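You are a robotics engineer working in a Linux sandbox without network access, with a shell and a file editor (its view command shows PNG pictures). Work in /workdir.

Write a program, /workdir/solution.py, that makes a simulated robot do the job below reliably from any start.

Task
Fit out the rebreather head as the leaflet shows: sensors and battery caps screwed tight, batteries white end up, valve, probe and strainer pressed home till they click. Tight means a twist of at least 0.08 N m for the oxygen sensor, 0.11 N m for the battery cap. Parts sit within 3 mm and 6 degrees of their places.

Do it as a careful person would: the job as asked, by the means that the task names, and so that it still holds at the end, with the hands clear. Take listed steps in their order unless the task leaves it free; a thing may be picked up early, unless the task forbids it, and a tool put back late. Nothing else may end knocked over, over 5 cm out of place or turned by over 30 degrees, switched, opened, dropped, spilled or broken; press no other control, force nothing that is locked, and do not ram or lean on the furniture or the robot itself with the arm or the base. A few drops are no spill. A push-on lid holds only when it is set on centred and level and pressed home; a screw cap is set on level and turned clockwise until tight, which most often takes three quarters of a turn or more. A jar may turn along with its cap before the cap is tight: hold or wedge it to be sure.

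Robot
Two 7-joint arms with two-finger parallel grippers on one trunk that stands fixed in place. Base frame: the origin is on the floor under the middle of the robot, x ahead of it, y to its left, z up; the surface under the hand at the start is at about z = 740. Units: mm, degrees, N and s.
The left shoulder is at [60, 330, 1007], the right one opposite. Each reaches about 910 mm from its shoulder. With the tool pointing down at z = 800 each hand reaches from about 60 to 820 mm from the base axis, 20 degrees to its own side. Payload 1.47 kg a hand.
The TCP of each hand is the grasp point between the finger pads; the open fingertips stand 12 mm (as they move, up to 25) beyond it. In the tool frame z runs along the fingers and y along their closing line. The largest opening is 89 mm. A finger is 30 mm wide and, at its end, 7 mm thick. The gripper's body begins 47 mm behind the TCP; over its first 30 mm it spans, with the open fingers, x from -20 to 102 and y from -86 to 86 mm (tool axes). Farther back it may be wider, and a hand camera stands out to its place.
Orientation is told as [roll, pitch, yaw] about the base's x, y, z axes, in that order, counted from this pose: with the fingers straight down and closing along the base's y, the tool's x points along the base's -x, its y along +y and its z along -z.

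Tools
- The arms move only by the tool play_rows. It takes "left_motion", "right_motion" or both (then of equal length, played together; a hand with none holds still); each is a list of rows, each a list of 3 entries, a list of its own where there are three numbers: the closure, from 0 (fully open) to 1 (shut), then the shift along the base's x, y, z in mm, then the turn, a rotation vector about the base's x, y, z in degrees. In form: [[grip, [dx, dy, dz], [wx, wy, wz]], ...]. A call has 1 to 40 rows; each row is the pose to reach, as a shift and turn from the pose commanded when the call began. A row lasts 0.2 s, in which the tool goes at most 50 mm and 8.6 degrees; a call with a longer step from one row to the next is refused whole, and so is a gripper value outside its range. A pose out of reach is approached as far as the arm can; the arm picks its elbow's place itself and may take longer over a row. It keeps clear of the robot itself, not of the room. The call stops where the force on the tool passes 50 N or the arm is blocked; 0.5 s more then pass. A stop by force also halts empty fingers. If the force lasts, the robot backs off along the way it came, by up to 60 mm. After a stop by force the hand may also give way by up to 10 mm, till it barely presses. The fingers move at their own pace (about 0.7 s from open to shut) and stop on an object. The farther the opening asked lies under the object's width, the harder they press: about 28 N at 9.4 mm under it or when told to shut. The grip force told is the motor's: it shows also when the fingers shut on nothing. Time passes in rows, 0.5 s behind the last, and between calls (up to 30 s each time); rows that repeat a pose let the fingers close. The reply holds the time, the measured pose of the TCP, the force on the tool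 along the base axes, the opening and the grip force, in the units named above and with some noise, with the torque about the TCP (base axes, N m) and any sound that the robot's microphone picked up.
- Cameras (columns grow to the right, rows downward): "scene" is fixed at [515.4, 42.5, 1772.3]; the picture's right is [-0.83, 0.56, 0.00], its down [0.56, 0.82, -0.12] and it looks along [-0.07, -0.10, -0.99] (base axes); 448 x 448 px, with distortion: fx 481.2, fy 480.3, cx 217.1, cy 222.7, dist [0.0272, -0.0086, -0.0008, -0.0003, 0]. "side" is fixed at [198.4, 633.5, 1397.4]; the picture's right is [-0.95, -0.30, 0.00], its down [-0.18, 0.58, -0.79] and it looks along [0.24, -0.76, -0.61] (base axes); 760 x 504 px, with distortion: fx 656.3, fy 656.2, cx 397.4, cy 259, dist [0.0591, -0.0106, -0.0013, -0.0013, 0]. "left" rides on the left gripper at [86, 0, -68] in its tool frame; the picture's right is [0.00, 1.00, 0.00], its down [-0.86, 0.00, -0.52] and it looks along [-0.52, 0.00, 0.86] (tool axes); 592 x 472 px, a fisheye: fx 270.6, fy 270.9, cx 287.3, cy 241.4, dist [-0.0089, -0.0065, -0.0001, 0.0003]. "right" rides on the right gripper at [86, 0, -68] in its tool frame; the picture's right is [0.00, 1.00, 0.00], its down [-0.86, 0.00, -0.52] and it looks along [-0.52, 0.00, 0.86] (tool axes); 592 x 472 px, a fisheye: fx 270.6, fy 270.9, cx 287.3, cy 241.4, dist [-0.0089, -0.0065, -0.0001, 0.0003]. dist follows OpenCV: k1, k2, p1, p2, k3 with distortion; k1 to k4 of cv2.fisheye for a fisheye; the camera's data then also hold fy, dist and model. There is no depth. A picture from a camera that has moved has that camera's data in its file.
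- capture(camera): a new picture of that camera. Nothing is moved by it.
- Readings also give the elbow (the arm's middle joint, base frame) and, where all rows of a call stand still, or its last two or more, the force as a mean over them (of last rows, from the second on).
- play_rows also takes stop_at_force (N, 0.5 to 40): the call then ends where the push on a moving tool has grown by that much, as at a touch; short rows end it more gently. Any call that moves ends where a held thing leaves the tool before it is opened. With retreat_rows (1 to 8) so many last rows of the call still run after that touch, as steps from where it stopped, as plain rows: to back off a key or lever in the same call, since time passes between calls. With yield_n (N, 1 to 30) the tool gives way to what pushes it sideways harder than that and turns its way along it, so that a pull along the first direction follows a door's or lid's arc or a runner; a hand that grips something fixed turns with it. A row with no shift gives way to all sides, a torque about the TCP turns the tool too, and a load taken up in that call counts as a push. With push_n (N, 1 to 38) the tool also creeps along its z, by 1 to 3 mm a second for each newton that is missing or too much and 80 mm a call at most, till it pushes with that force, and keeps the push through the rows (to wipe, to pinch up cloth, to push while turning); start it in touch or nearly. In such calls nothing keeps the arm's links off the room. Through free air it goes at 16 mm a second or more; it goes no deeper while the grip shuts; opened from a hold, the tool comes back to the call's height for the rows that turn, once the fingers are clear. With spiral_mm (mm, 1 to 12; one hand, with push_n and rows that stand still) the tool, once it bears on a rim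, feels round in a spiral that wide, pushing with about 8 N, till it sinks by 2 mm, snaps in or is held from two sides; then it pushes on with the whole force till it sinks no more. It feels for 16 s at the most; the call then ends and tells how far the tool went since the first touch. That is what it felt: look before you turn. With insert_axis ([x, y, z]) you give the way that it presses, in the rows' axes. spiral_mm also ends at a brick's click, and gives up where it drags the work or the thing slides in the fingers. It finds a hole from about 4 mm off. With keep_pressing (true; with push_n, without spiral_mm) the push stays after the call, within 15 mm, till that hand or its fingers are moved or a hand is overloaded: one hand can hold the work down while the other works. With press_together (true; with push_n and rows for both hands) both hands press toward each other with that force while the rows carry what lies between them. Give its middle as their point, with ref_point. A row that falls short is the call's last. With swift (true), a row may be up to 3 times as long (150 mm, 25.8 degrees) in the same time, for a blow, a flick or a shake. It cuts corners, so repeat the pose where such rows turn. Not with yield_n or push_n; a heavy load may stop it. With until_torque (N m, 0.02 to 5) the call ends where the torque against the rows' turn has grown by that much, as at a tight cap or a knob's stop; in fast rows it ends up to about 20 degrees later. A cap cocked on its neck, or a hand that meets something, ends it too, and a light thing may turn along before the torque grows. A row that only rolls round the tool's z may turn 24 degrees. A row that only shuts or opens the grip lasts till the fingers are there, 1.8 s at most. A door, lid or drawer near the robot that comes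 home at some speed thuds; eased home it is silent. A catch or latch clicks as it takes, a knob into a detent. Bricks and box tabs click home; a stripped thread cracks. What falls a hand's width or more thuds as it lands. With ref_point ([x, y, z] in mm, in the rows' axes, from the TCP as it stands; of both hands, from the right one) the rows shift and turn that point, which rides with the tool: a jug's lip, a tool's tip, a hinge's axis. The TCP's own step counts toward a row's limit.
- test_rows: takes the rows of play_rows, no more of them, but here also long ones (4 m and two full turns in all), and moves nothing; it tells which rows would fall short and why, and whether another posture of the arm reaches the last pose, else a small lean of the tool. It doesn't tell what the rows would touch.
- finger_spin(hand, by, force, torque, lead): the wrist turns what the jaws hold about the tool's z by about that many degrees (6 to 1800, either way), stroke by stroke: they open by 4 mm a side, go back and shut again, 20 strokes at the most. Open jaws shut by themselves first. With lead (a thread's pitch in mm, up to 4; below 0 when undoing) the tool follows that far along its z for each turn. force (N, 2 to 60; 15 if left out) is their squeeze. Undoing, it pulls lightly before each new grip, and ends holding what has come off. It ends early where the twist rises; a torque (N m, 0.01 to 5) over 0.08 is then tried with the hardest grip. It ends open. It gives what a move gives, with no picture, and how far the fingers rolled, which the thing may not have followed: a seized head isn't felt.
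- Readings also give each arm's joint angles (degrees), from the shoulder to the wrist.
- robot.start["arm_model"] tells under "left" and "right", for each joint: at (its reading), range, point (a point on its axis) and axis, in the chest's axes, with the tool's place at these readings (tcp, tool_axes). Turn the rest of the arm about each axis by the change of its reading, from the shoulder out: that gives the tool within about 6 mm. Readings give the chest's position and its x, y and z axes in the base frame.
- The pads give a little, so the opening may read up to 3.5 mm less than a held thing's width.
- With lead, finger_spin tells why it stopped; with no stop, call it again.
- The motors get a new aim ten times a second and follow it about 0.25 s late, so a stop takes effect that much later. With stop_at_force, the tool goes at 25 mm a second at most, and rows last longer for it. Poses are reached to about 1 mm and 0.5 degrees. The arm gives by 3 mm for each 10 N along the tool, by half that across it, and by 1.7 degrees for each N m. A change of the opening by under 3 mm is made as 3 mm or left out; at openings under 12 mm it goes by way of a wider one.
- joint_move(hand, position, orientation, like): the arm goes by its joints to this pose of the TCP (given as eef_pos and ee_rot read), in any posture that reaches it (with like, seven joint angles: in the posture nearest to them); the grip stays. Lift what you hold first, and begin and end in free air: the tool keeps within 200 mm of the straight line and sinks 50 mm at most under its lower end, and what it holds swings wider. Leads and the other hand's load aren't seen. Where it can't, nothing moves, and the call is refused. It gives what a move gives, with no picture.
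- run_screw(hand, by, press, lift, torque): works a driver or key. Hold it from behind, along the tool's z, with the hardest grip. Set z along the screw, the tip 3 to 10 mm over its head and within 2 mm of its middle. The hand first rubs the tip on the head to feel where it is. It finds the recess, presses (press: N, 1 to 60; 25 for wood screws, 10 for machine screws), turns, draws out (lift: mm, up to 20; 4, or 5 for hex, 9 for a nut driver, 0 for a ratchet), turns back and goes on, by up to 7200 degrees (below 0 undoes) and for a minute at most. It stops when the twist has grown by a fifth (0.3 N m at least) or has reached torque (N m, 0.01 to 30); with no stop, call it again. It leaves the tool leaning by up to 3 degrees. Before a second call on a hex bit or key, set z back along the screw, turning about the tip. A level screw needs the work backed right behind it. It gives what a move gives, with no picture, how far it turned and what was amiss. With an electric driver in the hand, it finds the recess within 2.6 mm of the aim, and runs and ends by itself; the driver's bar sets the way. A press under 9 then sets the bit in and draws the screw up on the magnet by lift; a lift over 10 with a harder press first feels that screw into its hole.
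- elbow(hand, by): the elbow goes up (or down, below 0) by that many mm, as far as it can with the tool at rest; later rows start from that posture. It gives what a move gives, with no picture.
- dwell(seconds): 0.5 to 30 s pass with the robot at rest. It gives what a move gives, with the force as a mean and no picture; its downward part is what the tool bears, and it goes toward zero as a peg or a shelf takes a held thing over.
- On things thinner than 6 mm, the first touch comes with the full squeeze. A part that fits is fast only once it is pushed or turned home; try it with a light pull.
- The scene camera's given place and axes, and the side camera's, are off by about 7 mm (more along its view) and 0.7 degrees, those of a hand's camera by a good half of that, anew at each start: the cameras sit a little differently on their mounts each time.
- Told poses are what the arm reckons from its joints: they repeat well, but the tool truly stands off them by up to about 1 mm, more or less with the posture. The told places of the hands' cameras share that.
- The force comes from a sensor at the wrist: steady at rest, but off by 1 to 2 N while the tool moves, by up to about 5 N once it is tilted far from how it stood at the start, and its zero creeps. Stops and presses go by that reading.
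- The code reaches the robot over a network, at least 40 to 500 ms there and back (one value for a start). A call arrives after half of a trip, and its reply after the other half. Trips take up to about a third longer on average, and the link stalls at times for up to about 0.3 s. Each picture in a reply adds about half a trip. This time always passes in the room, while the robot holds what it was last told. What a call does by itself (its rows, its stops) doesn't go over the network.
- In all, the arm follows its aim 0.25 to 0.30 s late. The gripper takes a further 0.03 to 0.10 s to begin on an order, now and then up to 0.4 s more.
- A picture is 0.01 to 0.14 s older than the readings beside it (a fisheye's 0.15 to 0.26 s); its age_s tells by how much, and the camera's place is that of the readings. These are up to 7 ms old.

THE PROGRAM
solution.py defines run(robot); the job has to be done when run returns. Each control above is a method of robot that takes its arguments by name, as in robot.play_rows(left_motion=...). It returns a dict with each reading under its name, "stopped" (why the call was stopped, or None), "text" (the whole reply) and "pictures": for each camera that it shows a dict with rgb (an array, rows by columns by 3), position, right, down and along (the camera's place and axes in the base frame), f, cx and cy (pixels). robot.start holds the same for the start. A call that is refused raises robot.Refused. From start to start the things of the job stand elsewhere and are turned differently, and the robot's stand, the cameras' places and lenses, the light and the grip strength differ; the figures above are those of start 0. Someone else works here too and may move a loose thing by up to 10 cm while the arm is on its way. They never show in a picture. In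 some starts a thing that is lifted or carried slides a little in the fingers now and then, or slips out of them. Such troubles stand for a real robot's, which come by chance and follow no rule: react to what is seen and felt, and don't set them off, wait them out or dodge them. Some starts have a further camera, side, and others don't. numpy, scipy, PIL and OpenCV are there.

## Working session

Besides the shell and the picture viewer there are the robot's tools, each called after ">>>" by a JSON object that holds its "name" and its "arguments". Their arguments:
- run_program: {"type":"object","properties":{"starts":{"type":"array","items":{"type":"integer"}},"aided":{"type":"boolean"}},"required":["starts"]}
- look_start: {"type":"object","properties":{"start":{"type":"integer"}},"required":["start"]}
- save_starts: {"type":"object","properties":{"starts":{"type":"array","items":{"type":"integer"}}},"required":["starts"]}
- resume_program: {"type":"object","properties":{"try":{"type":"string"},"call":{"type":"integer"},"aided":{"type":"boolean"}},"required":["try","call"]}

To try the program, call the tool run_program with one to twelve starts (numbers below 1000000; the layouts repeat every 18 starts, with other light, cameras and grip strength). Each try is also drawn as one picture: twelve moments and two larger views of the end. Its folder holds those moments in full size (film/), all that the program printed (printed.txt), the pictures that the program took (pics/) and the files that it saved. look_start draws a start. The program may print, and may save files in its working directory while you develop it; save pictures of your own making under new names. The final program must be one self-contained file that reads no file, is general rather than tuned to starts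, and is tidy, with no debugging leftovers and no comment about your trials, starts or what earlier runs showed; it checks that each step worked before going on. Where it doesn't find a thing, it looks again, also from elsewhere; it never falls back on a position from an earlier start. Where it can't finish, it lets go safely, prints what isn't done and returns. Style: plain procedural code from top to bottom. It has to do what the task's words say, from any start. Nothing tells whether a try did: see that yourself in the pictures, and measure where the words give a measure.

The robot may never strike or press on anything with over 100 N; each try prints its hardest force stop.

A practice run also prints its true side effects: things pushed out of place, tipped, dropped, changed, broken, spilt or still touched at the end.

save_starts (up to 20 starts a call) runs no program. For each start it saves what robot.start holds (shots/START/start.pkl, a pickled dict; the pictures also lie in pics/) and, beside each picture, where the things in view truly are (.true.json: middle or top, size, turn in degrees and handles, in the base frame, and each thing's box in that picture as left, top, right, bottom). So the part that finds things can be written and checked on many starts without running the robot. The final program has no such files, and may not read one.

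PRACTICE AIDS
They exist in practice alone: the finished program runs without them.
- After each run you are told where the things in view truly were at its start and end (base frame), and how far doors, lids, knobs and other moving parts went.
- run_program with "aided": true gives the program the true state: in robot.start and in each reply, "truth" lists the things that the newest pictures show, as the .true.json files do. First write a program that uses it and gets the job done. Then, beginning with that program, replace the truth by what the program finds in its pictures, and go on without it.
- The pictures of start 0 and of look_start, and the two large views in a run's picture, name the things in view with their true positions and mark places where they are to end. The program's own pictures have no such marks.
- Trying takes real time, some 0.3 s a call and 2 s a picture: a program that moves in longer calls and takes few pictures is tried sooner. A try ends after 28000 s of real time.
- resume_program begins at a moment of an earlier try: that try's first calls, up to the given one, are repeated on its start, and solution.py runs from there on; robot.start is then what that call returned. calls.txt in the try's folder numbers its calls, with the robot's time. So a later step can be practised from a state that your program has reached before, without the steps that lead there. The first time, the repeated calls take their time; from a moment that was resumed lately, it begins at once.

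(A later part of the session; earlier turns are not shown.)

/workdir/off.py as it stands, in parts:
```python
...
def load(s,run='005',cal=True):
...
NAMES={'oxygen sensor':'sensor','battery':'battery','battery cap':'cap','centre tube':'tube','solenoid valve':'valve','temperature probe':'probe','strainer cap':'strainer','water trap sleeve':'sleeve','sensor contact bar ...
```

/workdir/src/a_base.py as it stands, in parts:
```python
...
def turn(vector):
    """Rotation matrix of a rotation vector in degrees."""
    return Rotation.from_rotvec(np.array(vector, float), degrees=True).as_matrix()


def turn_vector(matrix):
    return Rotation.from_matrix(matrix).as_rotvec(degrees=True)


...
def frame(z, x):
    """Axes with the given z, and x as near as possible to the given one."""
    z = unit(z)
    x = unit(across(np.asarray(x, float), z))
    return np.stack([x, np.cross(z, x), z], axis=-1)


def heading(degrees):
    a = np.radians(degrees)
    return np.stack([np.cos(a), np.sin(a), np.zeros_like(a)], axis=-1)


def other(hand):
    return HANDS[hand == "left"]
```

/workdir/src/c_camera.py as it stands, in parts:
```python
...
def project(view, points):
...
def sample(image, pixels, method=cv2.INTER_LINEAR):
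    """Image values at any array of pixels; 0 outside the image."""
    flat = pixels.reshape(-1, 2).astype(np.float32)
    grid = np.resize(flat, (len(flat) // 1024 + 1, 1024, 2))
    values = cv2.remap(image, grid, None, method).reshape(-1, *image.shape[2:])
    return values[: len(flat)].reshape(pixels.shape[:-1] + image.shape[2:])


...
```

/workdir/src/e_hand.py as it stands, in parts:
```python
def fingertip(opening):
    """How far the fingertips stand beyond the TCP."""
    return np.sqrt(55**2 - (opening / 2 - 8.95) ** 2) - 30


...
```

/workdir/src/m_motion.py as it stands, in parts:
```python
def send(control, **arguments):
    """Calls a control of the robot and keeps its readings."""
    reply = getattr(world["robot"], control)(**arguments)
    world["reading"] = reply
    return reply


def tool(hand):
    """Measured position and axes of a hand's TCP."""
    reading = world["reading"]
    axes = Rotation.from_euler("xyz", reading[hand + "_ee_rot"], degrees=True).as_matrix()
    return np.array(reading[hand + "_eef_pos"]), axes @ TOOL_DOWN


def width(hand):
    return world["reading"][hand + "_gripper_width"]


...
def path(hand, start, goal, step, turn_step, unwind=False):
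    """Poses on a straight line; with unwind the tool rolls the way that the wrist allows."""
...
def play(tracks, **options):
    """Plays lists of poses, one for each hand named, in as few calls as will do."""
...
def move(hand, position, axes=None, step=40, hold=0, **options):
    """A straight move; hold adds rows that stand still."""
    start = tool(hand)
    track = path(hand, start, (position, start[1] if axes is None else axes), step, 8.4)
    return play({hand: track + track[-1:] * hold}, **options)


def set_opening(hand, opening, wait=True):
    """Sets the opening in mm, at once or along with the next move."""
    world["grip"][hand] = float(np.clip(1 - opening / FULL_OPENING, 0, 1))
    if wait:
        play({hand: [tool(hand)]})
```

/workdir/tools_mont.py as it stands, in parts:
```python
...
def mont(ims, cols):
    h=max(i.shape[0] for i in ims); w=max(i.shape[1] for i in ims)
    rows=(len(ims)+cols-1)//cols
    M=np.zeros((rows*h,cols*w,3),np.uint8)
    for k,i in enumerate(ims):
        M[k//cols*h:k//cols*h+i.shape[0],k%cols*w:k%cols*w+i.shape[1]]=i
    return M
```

```bash
cd /workdir; for f in src/*.py; do echo "#### $f"; cat $f; done
```

```text
#### src/a_base.py
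import cv2
import numpy as np
from scipy.spatial.transform import Rotation

HANDS = ("left", "right")
UP = np.array([0.0, 0.0, 1.0])
TOOL_DOWN = np.diag([-1.0, 1.0, -1.0])
CAMERA_IN_TOOL = np.array([86.0, 0.0, -68.0])
FULL_OPENING = 88.8

world = {}


def unit(v):
    v = np.asarray(v, float)
    return v / (np.linalg.norm(v, axis=-1, keepdims=True) + 1e-12)


def dot(a, b):
    return np.sum(a * b, axis=-1, keepdims=True)


def across(v, axis):
    """The part of v that is square to a unit axis."""
    return v - axis * dot(v, axis)


def angle(a, b):
    return np.degrees(np.arccos(np.clip(dot(unit(a), unit(b))[..., 0], -1, 1)))


def turn(vector):
    """Rotation matrix of a rotation vector in degrees."""
    return Rotation.from_rotvec(np.array(vector, float), degrees=True).as_matrix()


def turn_vector(matrix):
    return Rotation.from_matrix(matrix).as_rotvec(degrees=True)


def swing(a, b):
    """Shortest rotation vector that takes direction a to direction b."""
    return unit(np.cross(a, b)) * angle(a, b)


def frame(z, x):
    """Axes with the given z, and x as near as possible to the given one."""
    z = unit(z)
    x = unit(across(np.asarray(x, float), z))
    return np.stack([x, np.cross(z, x), z], axis=-1)


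def heading(degrees):
    a = np.radians(degrees)
    return np.stack([np.cos(a), np.sin(a), np.zeros_like(a)], axis=-1)


def other(hand):
    return HANDS[hand == "left"]
#### src/b_data.py
TABLE_Z = 740.0

# Sockets in the head's frame: x, y, height of the rim over the table, outer and inner radius.
SOCKETS = {
    "left sensor port": (-42, 56, 61, 13.7, 8.7),
    "middle sensor port": (-42, 0, 61, 13.7, 8.7),
    "right sensor port": (-42, -56, 61, 13.7, 8.7),
    "centre port": (12, 0, 67, 19.8, 15.9),
    "left well": (28, 54, 103, 11.7, 9.8),
    "right well": (28, -54, 103, 11.7, 9.8),
    "valve port": (66, 22, 65, 10.7, 5.5),
    "probe port": (66, -24, 65, 7.8, 3.2),
}

# Outline of a finger as its camera sees it, from the tip of the pad: start, end, outward direction.
FINGER_EDGES = [
    ((-10, 0, -2.2), (10, 0, -2.2), np.array([0, 0, 1])),
    ((-14.5, 0, -24), (-14.5, 0, -7), np.array([0, -1, 0])),
    ((15, 3.0, -2.0), (15, 5.5, -2.0), np.array([0, 0, 1])),
    ((15, 7.5, -13), (15, 7.5, -4), np.array([0, 1, 0])),
]
#### src/c_camera.py
def aim(view):
    """Sets a view's camera pose from the tool's pose and the camera's mounting."""
    position, axes = view["tool"]
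    offset, tilt = world["mount"][view["hand"]]
    shift = world["calibration"][view["hand"]]
    view["eye"] = position + axes @ (offset + tilt @ shift[:3])
    view["axes"] = axes @ tilt @ turn(shift[3:])
    return view


def make_view(hand, picture):
    view = dict(picture, hand=hand, tool=tool(hand), width=width(hand), maps={})
    view["image"] = cv2.GaussianBlur(picture["rgb"].astype(np.float32), (0, 0), 0.6)
    return aim(view)


def look(hand):
    return make_view(hand, world["robot"].capture(camera=hand)["pictures"][hand])


def project(view, points):
    local = (points - view["eye"]) @ view["axes"]
    x, y, z = local[..., 0], local[..., 1], local[..., 2]
    k = view["dist"]
    radius = np.hypot(x, y) + 1e-9
    t = np.arctan2(radius, z)
    t2 = t * t
    scale = t * (1 + t2 * (k[0] + t2 * (k[1] + t2 * (k[2] + t2 * k[3])))) / radius
    return np.stack([view["f"] * x * scale + view["cx"], view["fy"] * y * scale + view["cy"]], axis=-1)


def sample(image, pixels, method=cv2.INTER_LINEAR):
    """Image values at any array of pixels; 0 outside the image."""
    flat = pixels.reshape(-1, 2).astype(np.float32)
    grid = np.resize(flat, (len(flat) // 1024 + 1, 1024, 2))
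    values = cv2.remap(image, grid, None, method).reshape(-1, *image.shape[2:])
    return values[: len(flat)].reshape(pixels.shape[:-1] + image.shape[2:])


def in_picture(view, points):
    pixels = project(view, points)
    rows, columns = view["image"].shape[:2]
    inside = (pixels > 6).all(-1) & (pixels < [columns - 6, rows - 6]).all(-1)
    return inside & (angle(points - view["eye"], view["axes"][:, 2]) < 60)


def edge_errors(view, points, tangents, outward, reach, strength):
    """Looks across each projected edge point for the edge in the picture.

    strength turns the pixels along the search lines into edge strengths. Returns the errors
    in pixels, how they change with the points' positions, and the strengths found.
    """
    pixels = project(view, points)
    slope = np.stack([project(view, points + 0.1 * e) - pixels for e in np.eye(3)], axis=-1) * 10
    along = unit(np.einsum("nij,nj->ni", slope, tangents))
    normal = along[:, ::-1] * [1, -1]
    normal *= np.where(dot(normal, np.einsum("nij,nj->ni", slope, outward)) < 0, -1, 1)
    steps = np.arange(-reach - 2.5, reach + 2.6, 0.5)
    lines = pixels[:, None] + steps[:, None] * normal[:, None]
    found = strength(lines, along)
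    steps = steps[4:-4]
    peaks = (found[:, 1:-1] >= found[:, :-2]) & (found[:, 1:-1] > found[:, 2:])
    ranked = peaks * found[:, 1:-1] / (1 + (steps[1:-1] / reach) ** 2)
    best, rows = np.argmax(ranked, axis=1) + 1, np.arange(len(points))
    a, b, c = (found[rows, best + i] for i in (-1, 0, 1))
    errors = steps[best] + 0.25 * np.clip((a - c) / np.minimum(a - 2 * b + c, -1e-6), -1, 1)
    return errors, np.einsum("ni,nij->nj", normal, slope), b * (ranked.max(axis=1) > 0)


def steps_along(view, lines, along):
    """Colour change over one pixel, outward along search lines."""
    values = sum(sample(view["image"], lines + s * along[:, None], cv2.INTER_CUBIC) for s in (-0.7, 0.7))
    return (values[:, 5:-3] - values[:, 3:-5]) / 2


def brightening(view, signs):
    """Edge strength for edges that get brighter (1) or darker (-1) outward."""
    return lambda lines, along: steps_along(view, lines, along) @ [0.6, 0.4, 0.0] * np.reshape(signs, (-1, 1))


def trust(errors, strengths, scale):
    """Weights of edge points: strong ones that agree with the model count."""
    return np.clip((strengths - 2) / 8, 0, 1) / (1 + (errors / scale) ** 2) ** 2
#### src/d_head.py
def on_head(points, head=None):
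    """From the head's frame, whose origin is on the table under its middle, to the base frame."""
    head = world["head"] if head is None else head
    return head[:3] + np.asarray(points, float) @ turn(head[3] * UP).T


def ring_points(names, radius, count):
    spokes = heading(np.arange(count) * 360 / count)
    rings = [np.array(SOCKETS[name][:3]) + spokes * radius(*SOCKETS[name][3:]) for name in names]
    return np.concatenate(rings), np.tile(spokes, (len(names), 1))


def search_head(view, guess, span, step, yaws):
    """The head's pose near a guess at which its bright rings stand out most, and by how much."""
    names = [name for name in SOCKETS if "well" not in name]
    light = np.log(view["image"] @ np.float32([0.6, 0.4, 0.0]) + 10)
    bright = ring_points(names, lambda outer, inner: (outer + inner) / 2, 8)[0]
    dark = ring_points(names, lambda outer, inner: outer + 3.5, 8)[0]
    offsets = np.arange(-span, span + 0.1, step)
    shifts = np.stack(np.meshgrid(offsets, offsets, [0.0]), axis=-1).reshape(-1, 1, 3)
    best = (-np.inf, guess)
    for yaw in yaws:
        pose = guess + [0, 0, 0, yaw]
        rings, beside = (sample(light, project(view, on_head(p, pose) + shifts)) for p in (bright, dark))
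        scores = np.clip(rings - beside, -0.4, 0.4).mean(axis=1)
        best = max(best, (scores.max(), pose + np.append(shifts[scores.argmax()], 0)), key=lambda b: b[0])
    return best


def ring_errors(view, head, names, reach):
    """Edge errors on the rims of the named sockets."""
    outer, spokes = ring_points(names, lambda outer, inner: outer, 24)
    inner = ring_points(names, lambda outer, inner: inner, 24)[0]
    points = on_head(np.vstack([outer, inner]), head)
    spokes = np.vstack([spokes, spokes]) @ turn(head[3] * UP).T
    signs = np.repeat([-1, 1], len(outer))
    errors, slopes, found = edge_errors(view, points, np.cross(UP, spokes), spokes, reach, brightening(view, signs))
    return points, errors, slopes, found * (in_picture(view, points) & ~behind_hand(view, points))


def finger_errors(view, reach):
    """Edge errors on the outline of the hand's own fingers."""
    half, tip = view["width"] / 2, fingertip(view["width"])
    points, tangents, outward = [], [], []
    for side in (-1, 1):
        mirror = np.array([1, side, 1])
        for start, end, out in FINGER_EDGES:
            line = np.linspace(start, end, 10) + [0, half, tip]
            points.append(line * mirror)
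            tangents.append(np.tile(unit(line[-1] - line[0]) * mirror, (10, 1)))
            outward.append(np.tile(out * mirror, (10, 1)))
    position, axes = view["tool"]
    points, tangents, outward = (np.concatenate(a) @ axes.T for a in (points, tangents, outward))
    return (points + position, *edge_errors(view, points + position, tangents, outward, reach, brightening(view, 1)))


def calibrate(hand, views):
    """Fits the hand camera's mounting and the head's pose to views of the head and the fingers."""
    world["calibration"][hand] = np.zeros(6)
    for reach in (24, 24, 16, 8):
        rows, values = [np.eye(3) / 4], [-world["calibration"][hand][:3] / 4]
        for view in map(aim, views):
            _, errors, slopes, found = finger_errors(view, reach)
            weight = trust(errors, found, reach / 2) ** 0.5
            rows.append(-slopes @ view["axes"] * weight[:, None])
            values.append(errors * weight)
        world["calibration"][hand][:3] += np.linalg.lstsq(np.vstack(rows), np.concatenate(values))[0]
    seen = [search_head(aim(view), world["head"], 12, 1.5, (-2, 0, 2))[1] for view in views]
    head = np.median(seen, axis=0)
    drift = np.array(seen)[:, :3] - head[:3]
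    spread = np.concatenate([[4, 4, 4, 0.4, 0.4, 0.4], [99, 99, 5, 99], np.full(drift.size, 0.4)])
    for reach in (4, 4, 3, 3, 2, 2):
        state = np.concatenate([world["calibration"][hand], [0, 0, head[2] - TABLE_Z, 0], drift.ravel()])
        rows, values, matched = [np.diag(1 / spread)], [-state / spread], []
        for i, view in enumerate(map(aim, views)):
            rings = ring_errors(view, head + np.append(drift[i], 0), SOCKETS, reach)
            for on_rings, (points, errors, slopes, found) in ((True, rings), (False, finger_errors(view, reach))):
                row = np.zeros((len(points), len(spread)))
                row[:, :3] = -slopes @ view["axes"]
                row[:, 3:6] = np.radians(np.cross(slopes, points - view["eye"]) @ view["axes"])
                if on_rings:
                    row[:, 6:9] = row[:, 10 + 3 * i : 13 + 3 * i] = slopes
                    row[:, 9] = np.radians(np.cross(points - head[:3], slopes)[:, 2])
                    matched.append(np.mean((found > 4) & (abs(errors) < 1)))
                weight = trust(errors, found, reach / 2) ** 0.5
                rows.append(row * weight[:, None])
                values.append(errors * weight)
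        change = np.linalg.lstsq(np.vstack(rows), np.concatenate(values))[0]
        world["calibration"][hand] += change[:6]
        head, drift = head + change[6:10], drift + change[10:].reshape(-1, 3)
    return head, np.median(matched)
#### src/e_hand.py
def fingertip(opening):
    """How far the fingertips stand beyond the TCP."""
    return np.sqrt(55**2 - (opening / 2 - 8.95) ** 2) - 30


def hand_boxes(opening):
    """The hand as boxes in the tool frame: their low and their high corners."""
    half, tip = opening / 2, fingertip(opening)
    elbow = 59 + 0.305 * opening
    finger = [
        ((-15.5, half, tip - 10), (15.5, half + 7.5, tip)),
        ((-15.5, half, tip - 45), (15.5, half + 12.5, tip - 10)),
        ((-14, half, tip - 70), (14, half + 22, tip - 45)),
        ((-8, half, tip - 95), (8, elbow, tip - 57)),
    ]
    mirrored = [((a[0], -b[1], a[2]), (b[0], -a[1], b[2])) for a, b in finger]
    body = [
        ((-29, -53, -100), (29, 53, -46)),
        ((-39, -53, -160), (39, 53, -100)),
        ((-62, -20, -118), (-29, 20, -80)),
        ((72, -15, -99), (108, 15, -65)),
        ((39, -8, -125), (80, 8, -85)),
        ((-50, -50, -290), (50, 50, -160)),
    ]
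    boxes = np.array(finger + mirrored + body, float)
    return boxes[:, 0], boxes[:, 1]


def behind_hand(view, points):
    """Which points a hand hides from its own camera."""
    position, axes = view["tool"]
    eye = (view["eye"] - position) @ axes
    rays = ((points - view["eye"]) @ axes + 1e-9)[..., None, :]
    low, high = (corner[:9] for corner in hand_boxes(view["width"]))
    near, far = (low - eye) / rays, (high - eye) / rays
    enter, leave = np.minimum(near, far).max(axis=-1), np.maximum(near, far).min(axis=-1)
    return ((enter < leave) & (enter < 1) & (leave > 0)).any(axis=-1)
#### src/m_motion.py
def send(control, **arguments):
    """Calls a control of the robot and keeps its readings."""
    reply = getattr(world["robot"], control)(**arguments)
    world["reading"] = reply
    return reply


def tool(hand):
    """Measured position and axes of a hand's TCP."""
    reading = world["reading"]
    axes = Rotation.from_euler("xyz", reading[hand + "_ee_rot"], degrees=True).as_matrix()
    return np.array(reading[hand + "_eef_pos"]), axes @ TOOL_DOWN


def width(hand):
    return world["reading"][hand + "_gripper_width"]


def force(hand):
    return np.array(world["reading"][hand + "_contact_force"])


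def arm_strain(hand, position, axes):
    """How far the arm must stretch for a pose, and the wrist's twist from its middle."""
    shoulder = world["shoulder"][hand]
    z = axes[..., 2]
    flange = position - 247 * z
    side = unit(across(shoulder - flange, z))
    for _ in range(3):
        line = flange + 76 * side - shoulder
        stretch = np.linalg.norm(line, axis=-1, keepdims=True)
        ahead = (297.7**2 - 351.2**2 + stretch**2) / (2 * stretch)
        rise = np.sqrt(np.maximum(297.7**2 - ahead**2, 0)) + 77
        forearm = shoulder + ahead * unit(line) + rise * unit(across(UP, unit(line)))
        side = unit(across(forearm - flange, z))
    twist = np.degrees(np.arctan2(-dot(side, axes[..., 1]), -dot(side, axes[..., 0])))
    return stretch[..., 0], twist[..., 0]


def wrist_twist(hand):
    """The twist of arm_strain as the last joint reads it."""
    model = world["robot"].start["arm_model"][hand]
    sense = -np.sign(np.dot(model["axis"][6], np.array(model["tool_axes"])[2]))
    return sense * world["reading"][hand + "_joint angles"][6]


def path(hand, start, goal, step, turn_step, unwind=False):
    """Poses on a straight line; with unwind the tool rolls the way that the wrist allows."""
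    (p0, r0), (p1, r1) = start, goal
    lean = swing(r0[:, 2], r1[:, 2])
    roll = turn_vector((turn(lean) @ r0).T @ r1)[2]

    def poses(count):
        s = np.arange(count + 1)[:, None] / count
        return p0 + s * (p1 - p0), turn(s * lean) @ r0 @ turn(s * roll * UP)

    if unwind:
        twist = np.unwrap(arm_strain(hand, *poses(24))[1], period=360)
        twist += 360 * round((wrist_twist(hand) - twist[0]) / 360)
        roll += 360 * round(twist[-1] / 360)
    count = max(np.linalg.norm(p1 - p0) / step, np.hypot(np.linalg.norm(lean), roll) / turn_step)
    return list(zip(*poses(int(count) + 1)))[1:]


def play(tracks, **options):
    """Plays lists of poses, one for each hand named, in as few calls as will do."""
    count = max(len(track) for track in tracks.values())
    origin = {hand: tool(hand) for hand in tracks}
    for first in range(0, count, 40):
        motions = {}
        for hand, track in tracks.items():
            p0, r0 = origin[hand]
            part = [track[min(i, len(track) - 1)] for i in range(first, min(first + 40, count))]
            motions[hand + "_motion"] = [
                [world["grip"][hand], (p - p0).tolist(), turn_vector(r @ r0.T).tolist()] for p, r in part
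            ]
            origin[hand] = part[-1]
        reply = send("play_rows", **motions, **options)
        if reply["stopped"]:
            break
    return reply


def move(hand, position, axes=None, step=40, hold=0, **options):
    """A straight move; hold adds rows that stand still."""
    start = tool(hand)
    track = path(hand, start, (position, start[1] if axes is None else axes), step, 8.4)
    return play({hand: track + track[-1:] * hold}, **options)


def set_opening(hand, opening, wait=True):
    """Sets the opening in mm, at once or along with the next move."""
    world["grip"][hand] = float(np.clip(1 - opening / FULL_OPENING, 0, 1))
    if wait:
        play({hand: [tool(hand)]})
```

```bash
cd /workdir; cat off.py; cat solution.py; cat dev.py; cat tools_cam.py tools_mont.py tools_truth.py
```

```text
import glob,pickle,sys,time
sys.path.insert(0,'/workdir')
from tools_mont import mont
for f in sorted(glob.glob('/workdir/src/*.py')): exec(compile(open(f).read(),f,'exec'))
np.set_printoptions(suppress=True,precision=2,linewidth=160)
_A=frame([-.5168,0,.8561],[0,1,0]); _O=np.array([86.65,0,-68.4])
def offview(p):
    v=dict(p,hand=p['cam'],maps={}); v['image']=cv2.GaussianBlur(p['rgb'].astype(np.float32),(0,0),.6)
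    R=np.column_stack([p['right'],p['down'],p['along']])@_A.T; v['tool']=(p['position']-R@_O,R); return aim(v)
def load(s,run='005',cal=True):
    world.clear(); world['calibration']={h:np.zeros(6) for h in HANDS}; world['mount']={h:(_O,_A) for h in HANDS}; world['gain']={}
    P,T=pickle.load(open(f'/workdir/runs/{run}_start{s}/pics.pkl','rb'))
    H=np.array([t for t in T if t['name']=='rebreather head'][0]['centre']); world['head']=np.array([H[0],H[1],740,0])
    V=[offview(p) for p in P]
    if cal:
        for h in HANDS: calibrate(h,[v for v in V if v['hand']==h and v['tag']=='cal'])
        for v in V: aim(v)
    return V,T
STARTS=[0,2,3,5,9,11,13,16,17]
NAMES={'oxygen sensor':'sensor','battery':'battery','battery cap':'cap','centre tube':'tube','solenoid valve':'valve','temperature probe':'probe','strainer cap':'strainer','water trap sleeve':'sleeve','sensor contact bar':'bar'}
import sys,pickle,time; sys.path.insert(0,'/workdir')
exec(open('/workdir/src/a_base.py').read()); exec(open('/workdir/src/m_motion.py').read())
PICS=[]
def cap(c,tag):
    r=world['robot'].capture(camera=c); p=r['pictures'][c]; p['cam']=c; p['tag']=tag; p['tool']=tool(c); p['width']=width(c); PICS.append(p)
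def go(goals):
    t=world['reading']['time']
    r=play({h:path(h,tool(h),g,70,18,True) for h,g in goals.items()},swift=True)
    for h,g in goals.items():
        p,R=tool(h)
        print(h,'%.1f'%(r['time']-t),np.round(g[0]),'err %.1f %.1f'%(np.linalg.norm(p-g[0]),np.linalg.norm(turn_vector(R@g[1].T))),np.round(arm_strain(h,*g)),round(wrist_twist(h)),r[h+'_joint angles'],r['stopped'],file=LOG,flush=True)
def run(robot):
    global LOG; LOG=open('log.txt','w'); print('T0',time.time(),file=LOG)
    world.update(robot=robot,reading=robot.start,grip={'left':0,'right':0},shoulder={'left':np.array([60,330,1007.]),'right':np.array([60,-330,1007.])})
    T=robot.start['truth']; T=T['things'] if isinstance(T,dict) else T
    H=np.array([t for t in T if t['name']=='rebreather head'][0]['centre']); H[2]=0
    sg={'left':1,'right':-1}
    go({h:(H+[-60,230*sg[h],1000],TOOL_DOWN) for h in HANDS})
    for h in HANDS: cap(h,'s1')
    go({h:(H+[-40,230*sg[h],1000],frame(-UP,heading(180))@turn([0,-20,0])) for h in HANDS})
    for h in HANDS: cap(h,'s2')
    for h in HANDS:
        for az,z in ((180,920),(-90*sg[h],920),(0,920),(90*sg[h],920)):
            R=frame(-UP,heading(az)); go({h:(H+[-25,0,z],R)}); cap(h,'cal')
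        R=frame([0.0,-0.5*sg[h],-.866],heading(0)); go({h:(H+[-40,30*sg[h],920],R)}); cap(h,'cal')
        R=frame([0.6,-0.0,-.8],heading(0)); go({h:(H+[-110,0,900],R)}); cap(h,'cal')
        for t in T:
            c=np.array(t['centre'])
            if t['name'].startswith('rebreather') or 'size' not in t: continue
            if (c[1]>H[1]) != (h=='left'): continue
            az=t['yaw']+90 if t['tilt']>45 else 180
            R=frame(-UP,heading(az))
            p=np.array([c[0],c[1],885.])
            if abs(arm_strain(h,p,R)[1])>140: R=frame(-UP,heading(az+180))
            p=p-R[:,0]*30
            if arm_strain(h,p,R)[0]>635 or p[0]>H[0]+110: continue
            go({h:(p,R)}); cap(h,t['name'])
        go({h:(H+[-100,300*sg[h],1000],frame(-UP,heading(-90*sg[h])))})
    for k in range(8):
        p,R=tool('right'); d=[[.5,0,0],[.5,0,0],[-.3,0,0],[0,.4,0],[0,-1,0],[0,0,1],[0,0,-.3],[0,0,0]][k]
        move('right',p+d); print(d,np.round(tool('right')[0]-p,1),file=LOG)
    pickle.dump((PICS,T),open('pics.pkl','wb'))
    print('T1',time.time(),file=LOG,flush=True)
import numpy as np, pickle, time, os
from scipy.spatial.transform import Rotation as Rot
R0=np.diag([-1.,1.,-1.])
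def Rof(rpy): return Rot.from_euler('xyz',rpy,degrees=True).as_matrix()@R0
def rpyof(R): return Rot.from_matrix(R@R0).as_euler('xyz',degrees=True)
def rv(v): return Rot.from_rotvec(np.array(v,float),degrees=True).as_matrix()
def unit(v): v=np.array(v,float); return v/np.linalg.norm(v)
def frame(z,x):
    z=unit(z); x=np.array(x,float); x=unit(x-z*(x@z)); return np.column_stack([x,np.cross(z,x),z])
S={}
def init(robot):
    S['robot']=robot; S['r']=robot.start; S['pics']=[]; S['g']={'left':0,'right':0}
def pose(h): r=S['r']; return np.array(r[h+'_eef_pos']),Rof(r[h+'_ee_rot'])
def show(h,tag=''):
    r=S['r']; print(tag,h,r['time'],r[h+'_eef_pos'],r[h+'_ee_rot'],'F',r[h+'_contact_force'],'T',r[h+'_ft_torque'],'w',r[h+'_gripper_width'],r[h+'_finger_force'],'J',r[h+'_joint angles'],r['stopped'],extra(r),flush=True)
def extra(r):
    return [l for l in r['text'].split('\n') if not l.startswith(('left_','right_','time','chest','left joints','right joints'))]
def move(h,p,R=None,g=None,v=40,hold=0,w=None,tag='',**kw):
    p0,Ra=pose(h)
    if R is None: R=Ra
    if g is None: g=S['g'][h]
    S['g'][h]=g
    d=np.array(p)-p0
    if w is None: w=Rot.from_matrix(R@Ra.T).as_rotvec(degrees=True)
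    w=np.array(w,float)
    n=int(max(np.linalg.norm(d)/v,np.linalg.norm(w)/8.4))+1
    rows=[[g,list(d*(i+1)/n),list(w*(i+1)/n)] for i in range(n)]
    rows+=rows[-1:]*hold
    t=time.time()
    S['r']=r=S['robot'].play_rows(**{h+'_motion':rows},**kw)
    show(h,tag+' %.1fs'%(time.time()-t))
    return r
def grip(h,g):
    S['g'][h]=g
    S['r']=S['robot'].play_rows(**{h+'_motion':[[g,[0,0,0],[0,0,0]]]}); show(h,'grip %.2f'%g)
def jmove(h,p,R,like=None):
    t=time.time()
    try:
        kw={} if like is None else {'like':list(like)}
        S['r']=S['robot'].joint_move(hand=h,position=list(map(float,p)),orientation=list(rpyof(R)),**kw); show(h,'jm %.1fs'%(time.time()-t))
    except S['robot'].Refused as e: print('refused',e)
def cap(c,**kw):
    p=S['robot'].capture(camera=c); q=p['pictures'][c]; q['state']={k:v for k,v in S['r'].items() if k not in('pictures','text','arm_model','truth')}; q['cam']=c; q['truth']=p.get('truth'); q.update(kw)
    S['pics'].append(q); return q
def save(): pickle.dump(S['pics'],open('pics.pkl','wb'))
CAM=np.array([86.,0,-68])
def campose(c,along,down):
    a=unit(along); d=np.array(down,float); d=unit(d-a*(d@a))
    z=.856*a-.517*d; x=-.517*a-.856*d
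    R=frame(z,x); return np.array(c)-R@CAM,R
import cv2, numpy as np, json, pickle
def project(p,X):
    X=np.asarray(X,float)
    d=X-p['position']
    x=d@p['right']; y=d@p['down']; z=d@p['along']
    k=p['dist']
    if p['model']=='fisheye':
        r=np.hypot(x,y)+1e-9; t=np.arctan2(r,z); t2=t*t
        td=t*(1+t2*(k[0]+t2*(k[1]+t2*(k[2]+t2*k[3]))))
        u=x/r*td; v=y/r*td
    else:
        x=x/z;y=y/z;r2=x*x+y*y; q=1+r2*(k[0]+r2*(k[1]+r2*k[4]))
        u=x*q+2*k[2]*x*y+k[3]*(r2+2*x*x); v=y*q+k[2]*(r2+2*y*y)+2*k[3]*x*y
    return np.stack([p['f']*u+p['cx'],p['fy']*v+p['cy']],-1)
def warp(p,o,ex,ey,w,h):
    g=np.array(o)+np.arange(w)[None,:,None]*np.array(ex)+np.arange(h)[:,None,None]*np.array(ey)
    uv=project(p,g).astype(np.float32)
    return cv2.remap(p['rgb'],uv[...,0],uv[...,1],cv2.INTER_CUBIC)
def load(png):
    p=json.load(open(png[:-4]+'.json'))
    p={k:(np.array(v) if isinstance(v,list) else v) for k,v in p.items()}
    p['rgb']=cv2.imread(png)[:,:,::-1].copy()
    return p
def gridview(p,o,ex,ey,xr,yr,s,step=10):
    """plane through o spanned by unit ex, ey; ranges in mm; s px per mm"""
    ex=np.array(ex,float);ey=np.array(ey,float)
    w=int((xr[1]-xr[0])*s);h=int((yr[1]-yr[0])*s)
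    im=warp(p,np.array(o)+ex*xr[0]+ey*yr[0],ex/s,ey/s,w,h)[:,:,::-1].copy()
    im=(255*(im/255.)**0.75).astype(np.uint8)
    ov=im.copy()
    for x in range(int(np.ceil(xr[0]/step))*step,int(xr[1]),step):
        cv2.line(ov,(int((x-xr[0])*s),0),(int((x-xr[0])*s),h),(0,255,255) if x else (0,0,255),1)
        if x%(2*step)==0: cv2.putText(im,str(x),(int((x-xr[0])*s)+2,10),0,.35,(0,0,255),1);cv2.putText(ov,str(x),(int((x-xr[0])*s)+2,10),0,.35,(0,0,255),1)
    for y in range(int(np.ceil(yr[0]/step))*step,int(yr[1]),step):
        cv2.line(ov,(0,int((y-yr[0])*s)),(w,int((y-yr[0])*s)),(0,255,255) if y else (0,0,255),1)
        if y%(2*step)==0: cv2.putText(im,str(y),(0,int((y-yr[0])*s)-2),0,.35,(0,0,255),1);cv2.putText(ov,str(y),(0,int((y-yr[0])*s)-2),0,.35,(0,0,255),1)
    return cv2.addWeighted(im,.7,ov,.3,0)
def corrected(p,c):
    from scipy.spatial.transform import Rotation
    A=np.array([p['right'],p['down'],p['along']]).T
    q=dict(p); B=A@Rotation.from_rotvec(c[3:6],degrees=True).as_matrix(); q['position']=p['position']+A@c[:3]; q['right'],q['down'],q['along']=B.T
    return q
import cv2, numpy as np, pickle, sys
def mont(ims, cols):
    h=max(i.shape[0] for i in ims); w=max(i.shape[1] for i in ims)
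    rows=(len(ims)+cols-1)//cols
    M=np.zeros((rows*h,cols*w,3),np.uint8)
    for k,i in enumerate(ims):
        M[k//cols*h:k//cols*h+i.shape[0],k%cols*w:k%cols*w+i.shape[1]]=i
    return M
import json,glob
def truth(s):
    best={}
    out=[]
    for c in ['scene','side','left','right']:
        try: T=json.load(open(f'shots/{s}/pics/000_{c}.true.json'))['things']
        except: continue
        for t in T:
            k=(t['name'],tuple(t['centre']))
            if k not in best: best[k]=t
    return sorted(best.values(),key=lambda t:t['name'])
```

View /workdir/start0/pics/000_scene.png

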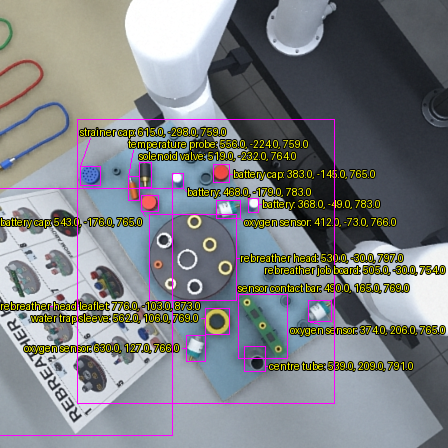

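```bash
cd /workdir; python3 -c "
import json,glob
f=sorted(glob.glob('shots/0/*.true.json')+glob.glob('shots/0/pics/*.true.json'))
print(f)
d=json.load(open(f[0]))
print(json.dumps(d)[:3500])
"
```

```text
['shots/0/pics/000_left.true.json', 'shots/0/pics/000_right.true.json', 'shots/0/pics/000_scene.true.json', 'shots/0/pics/000_side.true.json']
{"time_s": 0.0, "things": [{"name": "sensor contact bar", "centre": [490.0, 165.0, 769.0], "size": [140.0, 24.0, 12.0], "yaw": -90.0, "tilt": 0, "foot_top_z": [763.0, 775.0], "box": [259, 216, 341, 231]}, {"name": "battery", "centre": [468.0, -179.0, 783.0], "size": [18.0, 18.0, 65.0], "yaw": 85.0, "tilt": 0, "foot_top_z": [751.0, 816.0], "box": [106, 208, 130, 231]}, {"name": "battery", "centre": [368.0, -49.0, 783.0], "size": [18.0, 18.0, 65.0], "yaw": 29.0, "tilt": 0, "foot_top_z": [751.0, 816.0], "box": [153, 151, 180, 174]}, {"name": "centre tube", "centre": [539.0, 209.0, 791.0], "size": [42.0, 42.0, 80.0], "yaw": -173.0, "tilt": 0, "foot_top_z": [751.0, 831.0], "box": [312, 236, 337, 274]}, {"name": "water trap sleeve", "centre": [562.0, 106.0, 769.0], "size": [50.0, 50.0, 36.0], "yaw": 156.0, "tilt": 0, "foot_top_z": [751.0, 787.0], "box": [253, 241, 282, 275]}, {"name": "oxygen sensor", "centre": [412.0, -73.0, 766.0], "size": [29.0, 29.0, 52.0], "yaw": 74.0, "tilt": 90, "foot_top_z": [746.0, 785.0], "box": [154, 170, 172, 199]}, {"name": "oxygen sensor", "centre": [630.0, 127.0, 766.0], "size": [29.0, 29.0, 52.0], "yaw": 125.0, "tilt": 90, "foot_top_z": [750.0, 781.0], "box": [269, 273, 289, 294]}, {"name": "oxygen sensor", "centre": [374.0, 206.0, 765.0], "size": [29.0, 29.0, 52.0], "yaw": 92.0, "tilt": 91, "foot_top_z": [748.0, 783.0], "box": [318, 140, 339, 174]}, {"name": "battery cap", "centre": [543.0, -176.0,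 765.0], "size": [33.0, 33.0, 28.0], "yaw": -81.0, "tilt": 0, "foot_top_z": [751.0, 779.0], "box": [125, 238, 143, 257]}, {"name": "battery cap", "centre": [383.0, -145.0, 765.0], "size": [33.0, 33.0, 28.0], "yaw": -54.0, "tilt": 0, "foot_top_z": [751.0, 779.0], "box": [115, 160, 139, 184]}, {"name": "solenoid valve", "centre": [519.0, -232.0, 764.0], "size": [25.0, 25.0, 53.0], "yaw": -31.0, "tilt": 90, "foot_top_z": [747.0, 780.0], "box": [99, 226, 121, 245]}, {"name": "temperature probe", "centre": [556.0, -224.0, 759.0], "size": [15.0, 15.0, 49.0], "yaw": -19.0, "tilt": 90, "foot_top_z": [750.0, 767.0], "box": [109, 246, 129, 257]}, {"name": "strainer cap", "centre": [615.0, -298.0, 759.0], "size": [38.0, 38.0, 17.0], "yaw": 79.0, "tilt": 0, "foot_top_z": [751.0, 768.0], "box": [96, 262, 112, 280]}, {"name": "rebreather head", "centre": [530.0, -30.0, 797.0], "size": [176.0, 176.0, 92.0], "yaw": -90.0, "tilt": 0, "foot_top_z": [751.0, 843.0], "box": [150, 197, 242, 288]}, {"name": "rebreather job board", "centre": [505.0, -30.0, 754.0], "size": [560.0, 280.0, 29.0], "yaw": -90.0, "tilt": 0, "foot_top_z": [740.0, 769.0], "box": [68, 150, 354, 284]}, {"name": "rebreather head leaflet", "centre": [776.0, -103.0, 873.0], "size": [420.0, 193.0, 265.0], "yaw": -87.0, "tilt": 0, "foot_top_z": [740.0, 1005.0], "box": [82, 281, 277, 419]}]}
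```

```bash
cd /workdir; cat > t1.py <<'E'
exec(open('/workdir/off.py').read())
V,T=load(0)
ims=[]
def ortho(v,c,half=50,s=3,z=None):
    g=np.arange(-half,half,1/s)
    P=np.stack(np.meshgrid(-g,-g,indexing='ij'),-1)
    P=np.concatenate([P+c[:2],np.full(P.shape[:2]+(1,),c[2] if z is None else z)],-1)
    return sample(v['rgb'],project(v,P),cv2.INTER_CUBIC)[:,:,::-1].copy()
for t in T:
    if t['name'] in NAMES and t['tilt']>45:
        c=np.array(t['centre'])
        vs=[v for v in V if v['tag']==t['name']]
        v=min(vs,key=lambda v:np.linalg.norm(v['tool'][0][:2]-c[:2]))
        im=ortho(v,c); cv2.putText(im,'%s %s %s'%(NAMES[t['name']],t['centre'][:2],t['yaw']),(2,12),0,.4,(0,0,255))
        ims.append(im)
cv2.imwrite('v/a.png',mont(ims,5))
E
python3 t1.py
```

```text
(no output)
```

View /workdir/v/a.png

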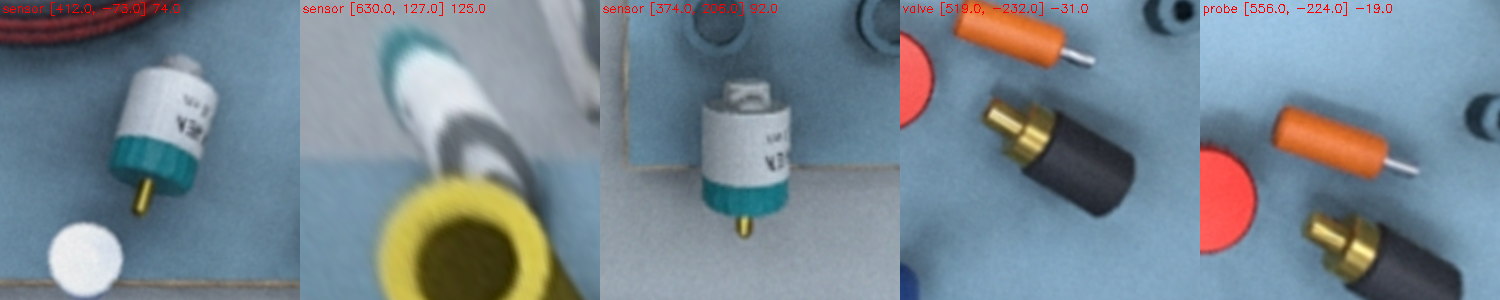

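```bash
cd /workdir; cat > exp.py <<'E'
import sys,pickle,time,os,glob; sys.path.insert(0,'/workdir')
for f in ('a_base','b_data','e_hand','m_motion'): exec(open('/workdir/src/%s.py'%f).read())
np.set_printoptions(suppress=True,precision=1,linewidth=160)
PICS=[]
def log(*a): print(*a,file=LOG,flush=True)
def extra(r): return [l for l in r['text'].split('\n') if l and not l.startswith(('left_','right_','time','chest','left joints','right joints','truth'))]
def show(h,tag=''):
    r=world['reading']; log(tag,h[0],'t',r['time'],r[h+'_eef_pos'],r[h+'_ee_rot'],'F',r[h+'_contact_force'],'T',r[h+'_ft_torque'],'w',r[h+'_gripper_width'],r[h+'_finger_force'],r['stopped'] or '',extra(r) or '')
def cap(c,tag=''):
    r=world['robot'].capture(camera=c); p=r['pictures'][c]; p['cam']=c; p['tag']=tag
    p['tools']={h:tool(h) for h in HANDS}; p['widths']={h:width(h) for h in HANDS}; p['truth']=r.get('truth')
    if c in HANDS: p['tool']=tool(c); p['width']=width(c)
    PICS.append(p); return p
def tr(name,c='scene'):
    r=world['robot'].capture(camera=c); T=r.get('truth'); T=T['things'] if isinstance(T,dict) else T
    log('   truth',[(t['centre'],t['yaw'],t['tilt'],t['foot_top_z']) for t in T if t['name']==name])
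def go(goals):
    tracks={h:path(h,tool(h),g,70,18,True) for h,g in goals.items()}
    r=play({h:t+t[-1:] for h,t in tracks.items()},swift=True)
    for h,g in goals.items():
        p,R=tool(h)
        e=np.linalg.norm(p-g[0]),np.linalg.norm(turn_vector(R@g[1].T))
        if e[0]>3 or e[1]>2 or r['stopped']: log('GO short',h,np.round(e,1),r['stopped'],r[h+'_joint angles'])
def mv(h,p,R=None,tag=None,**k):
    r=move(h,np.array(p,float),R,**k)
    if tag is not None or r['stopped']: show(h,tag or '')
    return r
def down(az): return frame(-UP,heading(az))
def begin(robot):
    global LOG,T,H,START; LOG=open('log.txt','w')
    START=int(os.path.basename(os.getcwd()).split('start')[-1])
    world.update(robot=robot,reading=robot.start,grip={'left':0,'right':0},shoulder={'left':np.array([60,330,1007.]),'right':np.array([60,-330,1007.])})
    T=robot.start['truth']; T=T['things'] if isinstance(T,dict) else T
    H=np.array([t for t in T if t['name']=='rebreather head'][0]['centre']); H[2]=740
def end(): pickle.dump(PICS,open('pics.pkl','wb'))
def find(name,near):
    return min([t for t in T if t['name']==name],key=lambda t:np.hypot(t['centre'][0]-near[0],t['centre'][1]-near[1]))
def sock(n): return H+SOCKETS[n][:3]
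def pick_top(h,t,dia,depth,az,extra_open=16,squeeze=0):
    top=np.array([*t['centre'][:2],t['foot_top_z'][1]]); p=top+UP*(fingertip(dia)-depth)
    set_opening(h,dia+extra_open,False); go({h:(np.array([p[0],p[1],920]),down(az))})
    mv(h,p+UP*25,down(az),step=25); mv(h,p,down(az),step=10,hold=1,tag='at')
    set_opening(h,squeeze); show(h,'closed'); 
    mv(h,np.array([p[0],p[1],950]),step=25,hold=2,tag='lifted')
def pick_side(h,t,dia,length,axis_az,at):
    a=heading(axis_az); c=np.array(t['centre'])
    R=frame(-UP,-a); g=c+a*(at-length/2); tipz=c[2]-dia/2+2.5
    p=np.array([g[0],g[1],tipz+fingertip(dia)])
    set_opening(h,dia+14,False); go({h:(np.array([p[0],p[1],920]),R)})
    mv(h,p+UP*30,R,step=25); mv(h,p,R,step=10,hold=1,tag='at')
    set_opening(h,0); show(h,'closed'); P,R=tool(h)
    bottom=np.array([-at*-1.0,0,p[2]-c[2]])  # in the tool frame; the part's top lies along -x
    mv(h,np.array([p[0],p[1],930]),step=25,hold=2,tag='lifted')
    return bottom
def handover(g,bottom,top_at,dia,depth,point=(450,-20,900),giver_open=None):
    r=other(g); s=1 if g=='left' else -1
    toward=np.array([0,-s,0.]); zg=-UP*np.cos(np.radians(35))+toward*np.sin(np.radians(35))
    Rg=frame(zg,-toward); a=-Rg[:,0]
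    top=np.array(point,float); pg=top-a*top_at-Rg@bottom
    Rr=frame(-a,[1,0,0]); pr=top+a*(fingertip(dia)-depth)
    set_opening(r,dia+16,False)
    go({g:(pg,Rg),r:(pr+a*70,Rr)})
    mv(g,pg,Rg,hold=1,tag='giver'); mv(r,pr+a*45,Rr,hold=1); cap(r,'pre'); cap(g,'giver')
    mv(r,pr,Rr,step=10,hold=1,tag='recv at'); cap(r,'at')
    set_opening(r,0); show(r,'recv closed'); show(g,'giver')
    set_opening(g,width(g)+16); show(r,'giver opened')
    mv(g,pg-zg*70,step=25); cap(r,'held'); cap(g,'held other')
    go({g:(np.array([380,330*s,1000.]),down(-90*s))})
    return r
E
cat > solution.py <<'E'
exec(open('/workdir/exp.py').read())
def press(h,tag,f=15,n=5,**k):
    play({h:[tool(h)]*n},push_n=f,**k); show(h,tag)
def A():
    h='right'
    for near,well in (((468,-179),'left well'),((368,-49),'right well')):
        pick_top(h,find('battery',near),18,12,-45 if near[0]>400 else 30)
        w=sock(well); z=fingertip(18)-12+65
        go({h:(np.array([w[0],w[1],950]),down(0))}); mv(h,w+UP*(z+6),down(0),step=20,hold=1); cap(h,'batt')
        if well=='left well':
            mv(h,w+UP*(z-70),step=5,stop_at_force=5,tag='batt down')
        else:
            mv(h,w+UP*(z-40),step=5,stop_at_force=5,tag='batt down')
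        set_opening(h,40); show(h,'released'); mv(h,np.array([w[0],w[1],950]),tag='up'); tr('battery',h); cap(h,'after batt')
    for near,well in (((543,-176),'left well'),((383,-145),'right well')):
        pick_top(h,find('battery cap',near),33,16,0)
        w=sock(well); z=fingertip(33)-16+28
        go({h:(np.array([w[0],w[1],950]),down(0))}); mv(h,w+UP*(z+10),down(0),step=20,hold=1); cap(h,'cap')
        mv(h,w+UP*(z-30),step=3,stop_at_force=5,tag='cap down')
        if well=='left well':
            for i in range(3):
                send('finger_spin',hand=h,by=720 ,torque=0.15,lead=2); show(h,'spin'); tr('battery cap',h)
                if world['reading']['stopped']: break
        else:
            for i in range(4):
                p,R=tool(h)
                play({h:[(p,R@turn([0,0,15*(k+1)])) for k in range(8)]},push_n=5,until_torque=0.15); show(h,'roll'); tr('battery cap',h)
                if world['reading']['stopped']: break
                set_opening(h,43); mv(h,tool(h)[0],R,hold=1); set_opening(h,0)
        set_opening(h,45); mv(h,np.array([w[0],w[1],950]),tag='up'); cap(h,'after cap')
def B():
    h='left'; c=sock('centre port')
    pick_top(h,find('centre tube',(0,0)),30,15,0); z=fingertip(30)-15+80
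    go({h:(np.array([c[0],c[1],970]),down(-90))}); mv(h,c+UP*(z+6),down(-90),step=20,hold=1); cap(h,'tube')
    mv(h,c+UP*(z-40),step=3,stop_at_force=5,tag='tube down'); tr('centre tube',h)
    press(h,'press',25); tr('centre tube',h)
    set_opening(h,45); mv(h,np.array([c[0],c[1],970]),tag='up'); tr('centre tube',h); cap(h,'after tube')
    pick_top(h,find('water trap sleeve',(0,0)),50,15,0,squeeze=47); z=fingertip(50)-15+36
    top=np.array([c[0],c[1],807+62.])
    go({h:(np.array([c[0],c[1],970]),down(-90))}); mv(h,top+UP*(z+6),down(-90),step=20,hold=1); cap(h,'sleeve')
    mv(h,top+UP*(z-70),step=3,stop_at_force=8,tag='sleeve down'); tr('water trap sleeve',h)
    press(h,'press',15); tr('water trap sleeve',h)
    set_opening(h,62); mv(h,np.array([c[0],c[1],970]),tag='up'); tr('water trap sleeve',h); cap(h,'after sleeve')
    go({h:(np.array([380,330,1000.]),down(-90))})
    h='right'
    pick_top(h,find('strainer cap',(0,0)),38,10,0); z=fingertip(38)-10+17
    go({h:(np.array([c[0],c[1],970]),down(90))}); mv(h,top+UP*(z+6),down(90),step=20,hold=1); cap(h,'strainer')
    mv(h,top+UP*(z-30),step=3,stop_at_force=4,tag='strainer down'); tr('strainer cap',h)
    for f in (8,15,22,30): press(h,'press %d'%f,f); tr('strainer cap',h)
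    set_opening(h,52); mv(h,np.array([c[0],c[1],970]),tag='up'); tr('strainer cap',h); cap(h,'after strainer')
def C():
    for g,near,az,port in (('left',(374,206),182,'right sensor port'),('left',(630,127),35,'middle sensor port'),('right',(412,-73),164,'left sensor port')):
        b=pick_side(g,find('oxygen sensor',near),29,52,az,11)
        h=handover(g,b,42,29,12); c=sock(port); z=fingertip(29)-12+42; R=down(0)
        go({h:(np.array([c[0],c[1],930]),R)}); mv(h,c+UP*(z+6),R,step=20,hold=1); cap(h,'sensor')
        mv(h,c+UP*(z-20),step=3,stop_at_force=4,tag='sensor down'); tr('oxygen sensor',h)
        play({h:[tool(h)]*2},push_n=8,spiral_mm=4); show(h,'spiral')
        for i in range(3):
            send('finger_spin',hand=h,by=720 ,torque=0.12,lead=1); show(h,'spin'); tr('oxygen sensor',h)
            if world['reading']['stopped']: break
        set_opening(h,45); mv(h,np.array([c[0],c[1],950]),tag='up'); cap(h,'after sensor')
        go({h:(np.array([380,330*(1 if h=='left' else -1),1000.]),down(0))})
    h='left'; t=find('sensor contact bar',(0,0)); p=np.array(t['centre'])+UP*(fingertip(24)-5)
    set_opening(h,40,False); R=down(-90); go({h:(np.array([p[0],p[1],920]),R)}); mv(h,p+UP*25,R); mv(h,p,R,step=10,hold=1); set_opening(h,0); show(h,'bar')
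    mv(h,np.array([p[0],p[1],930])); c=sock('middle sensor port'); go({h:(np.array([c[0],c[1],930]),R)})
    mv(h,np.array([c[0],c[1],885]),R,hold=1); cap(h,'bar'); mv(h,np.array([c[0],c[1],850]),step=2,stop_at_force=4,tag='bar down'); tr('sensor contact bar',h)
    for f in (8,15,22,30): press(h,'press %d'%f,f); tr('sensor contact bar',h)
    set_opening(h,40); mv(h,np.array([c[0],c[1],950]),tag='up'); tr('sensor contact bar',h); cap(h,'after bar')
def D():
    for name,az,dia,L,top_at,at,port in (('temperature probe',71,15,49,49,16,'probe port'),('solenoid valve',-121,25,53,51,19,'valve port')):
        b=pick_side('right',find(name,(0,0)),dia,L,az,at)
        h=handover('right',b,top_at,dia,12); c=sock(port); z=fingertip(dia)-12+top_at; R=down(-90)
        go({h:(np.array([c[0],c[1],930]),R)}); mv(h,c+UP*(z+6),R,step=20,hold=1); cap(h,name)
        mv(h,c+UP*(z-20),step=2,stop_at_force=4,tag='down'); tr(name,h)
        play({h:[tool(h)]*2},push_n=8,spiral_mm=4); show(h,'spiral'); tr(name,h)
        for f in (12,18,24,30): press(h,'press %d'%f,f); tr(name,h)
        set_opening(h,dia+12); mv(h,np.array([c[0],c[1],950]),tag='up'); tr(name,h); cap(h,'after')
        go({h:(np.array([380,330*(1 if h=='left' else -1),1000.]),down(0))})
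def run(robot):
    begin(robot)
    try: {0:A,18:B,36:C,54:D}[START]()
    finally: end()
E
```

```text
(no output)
```

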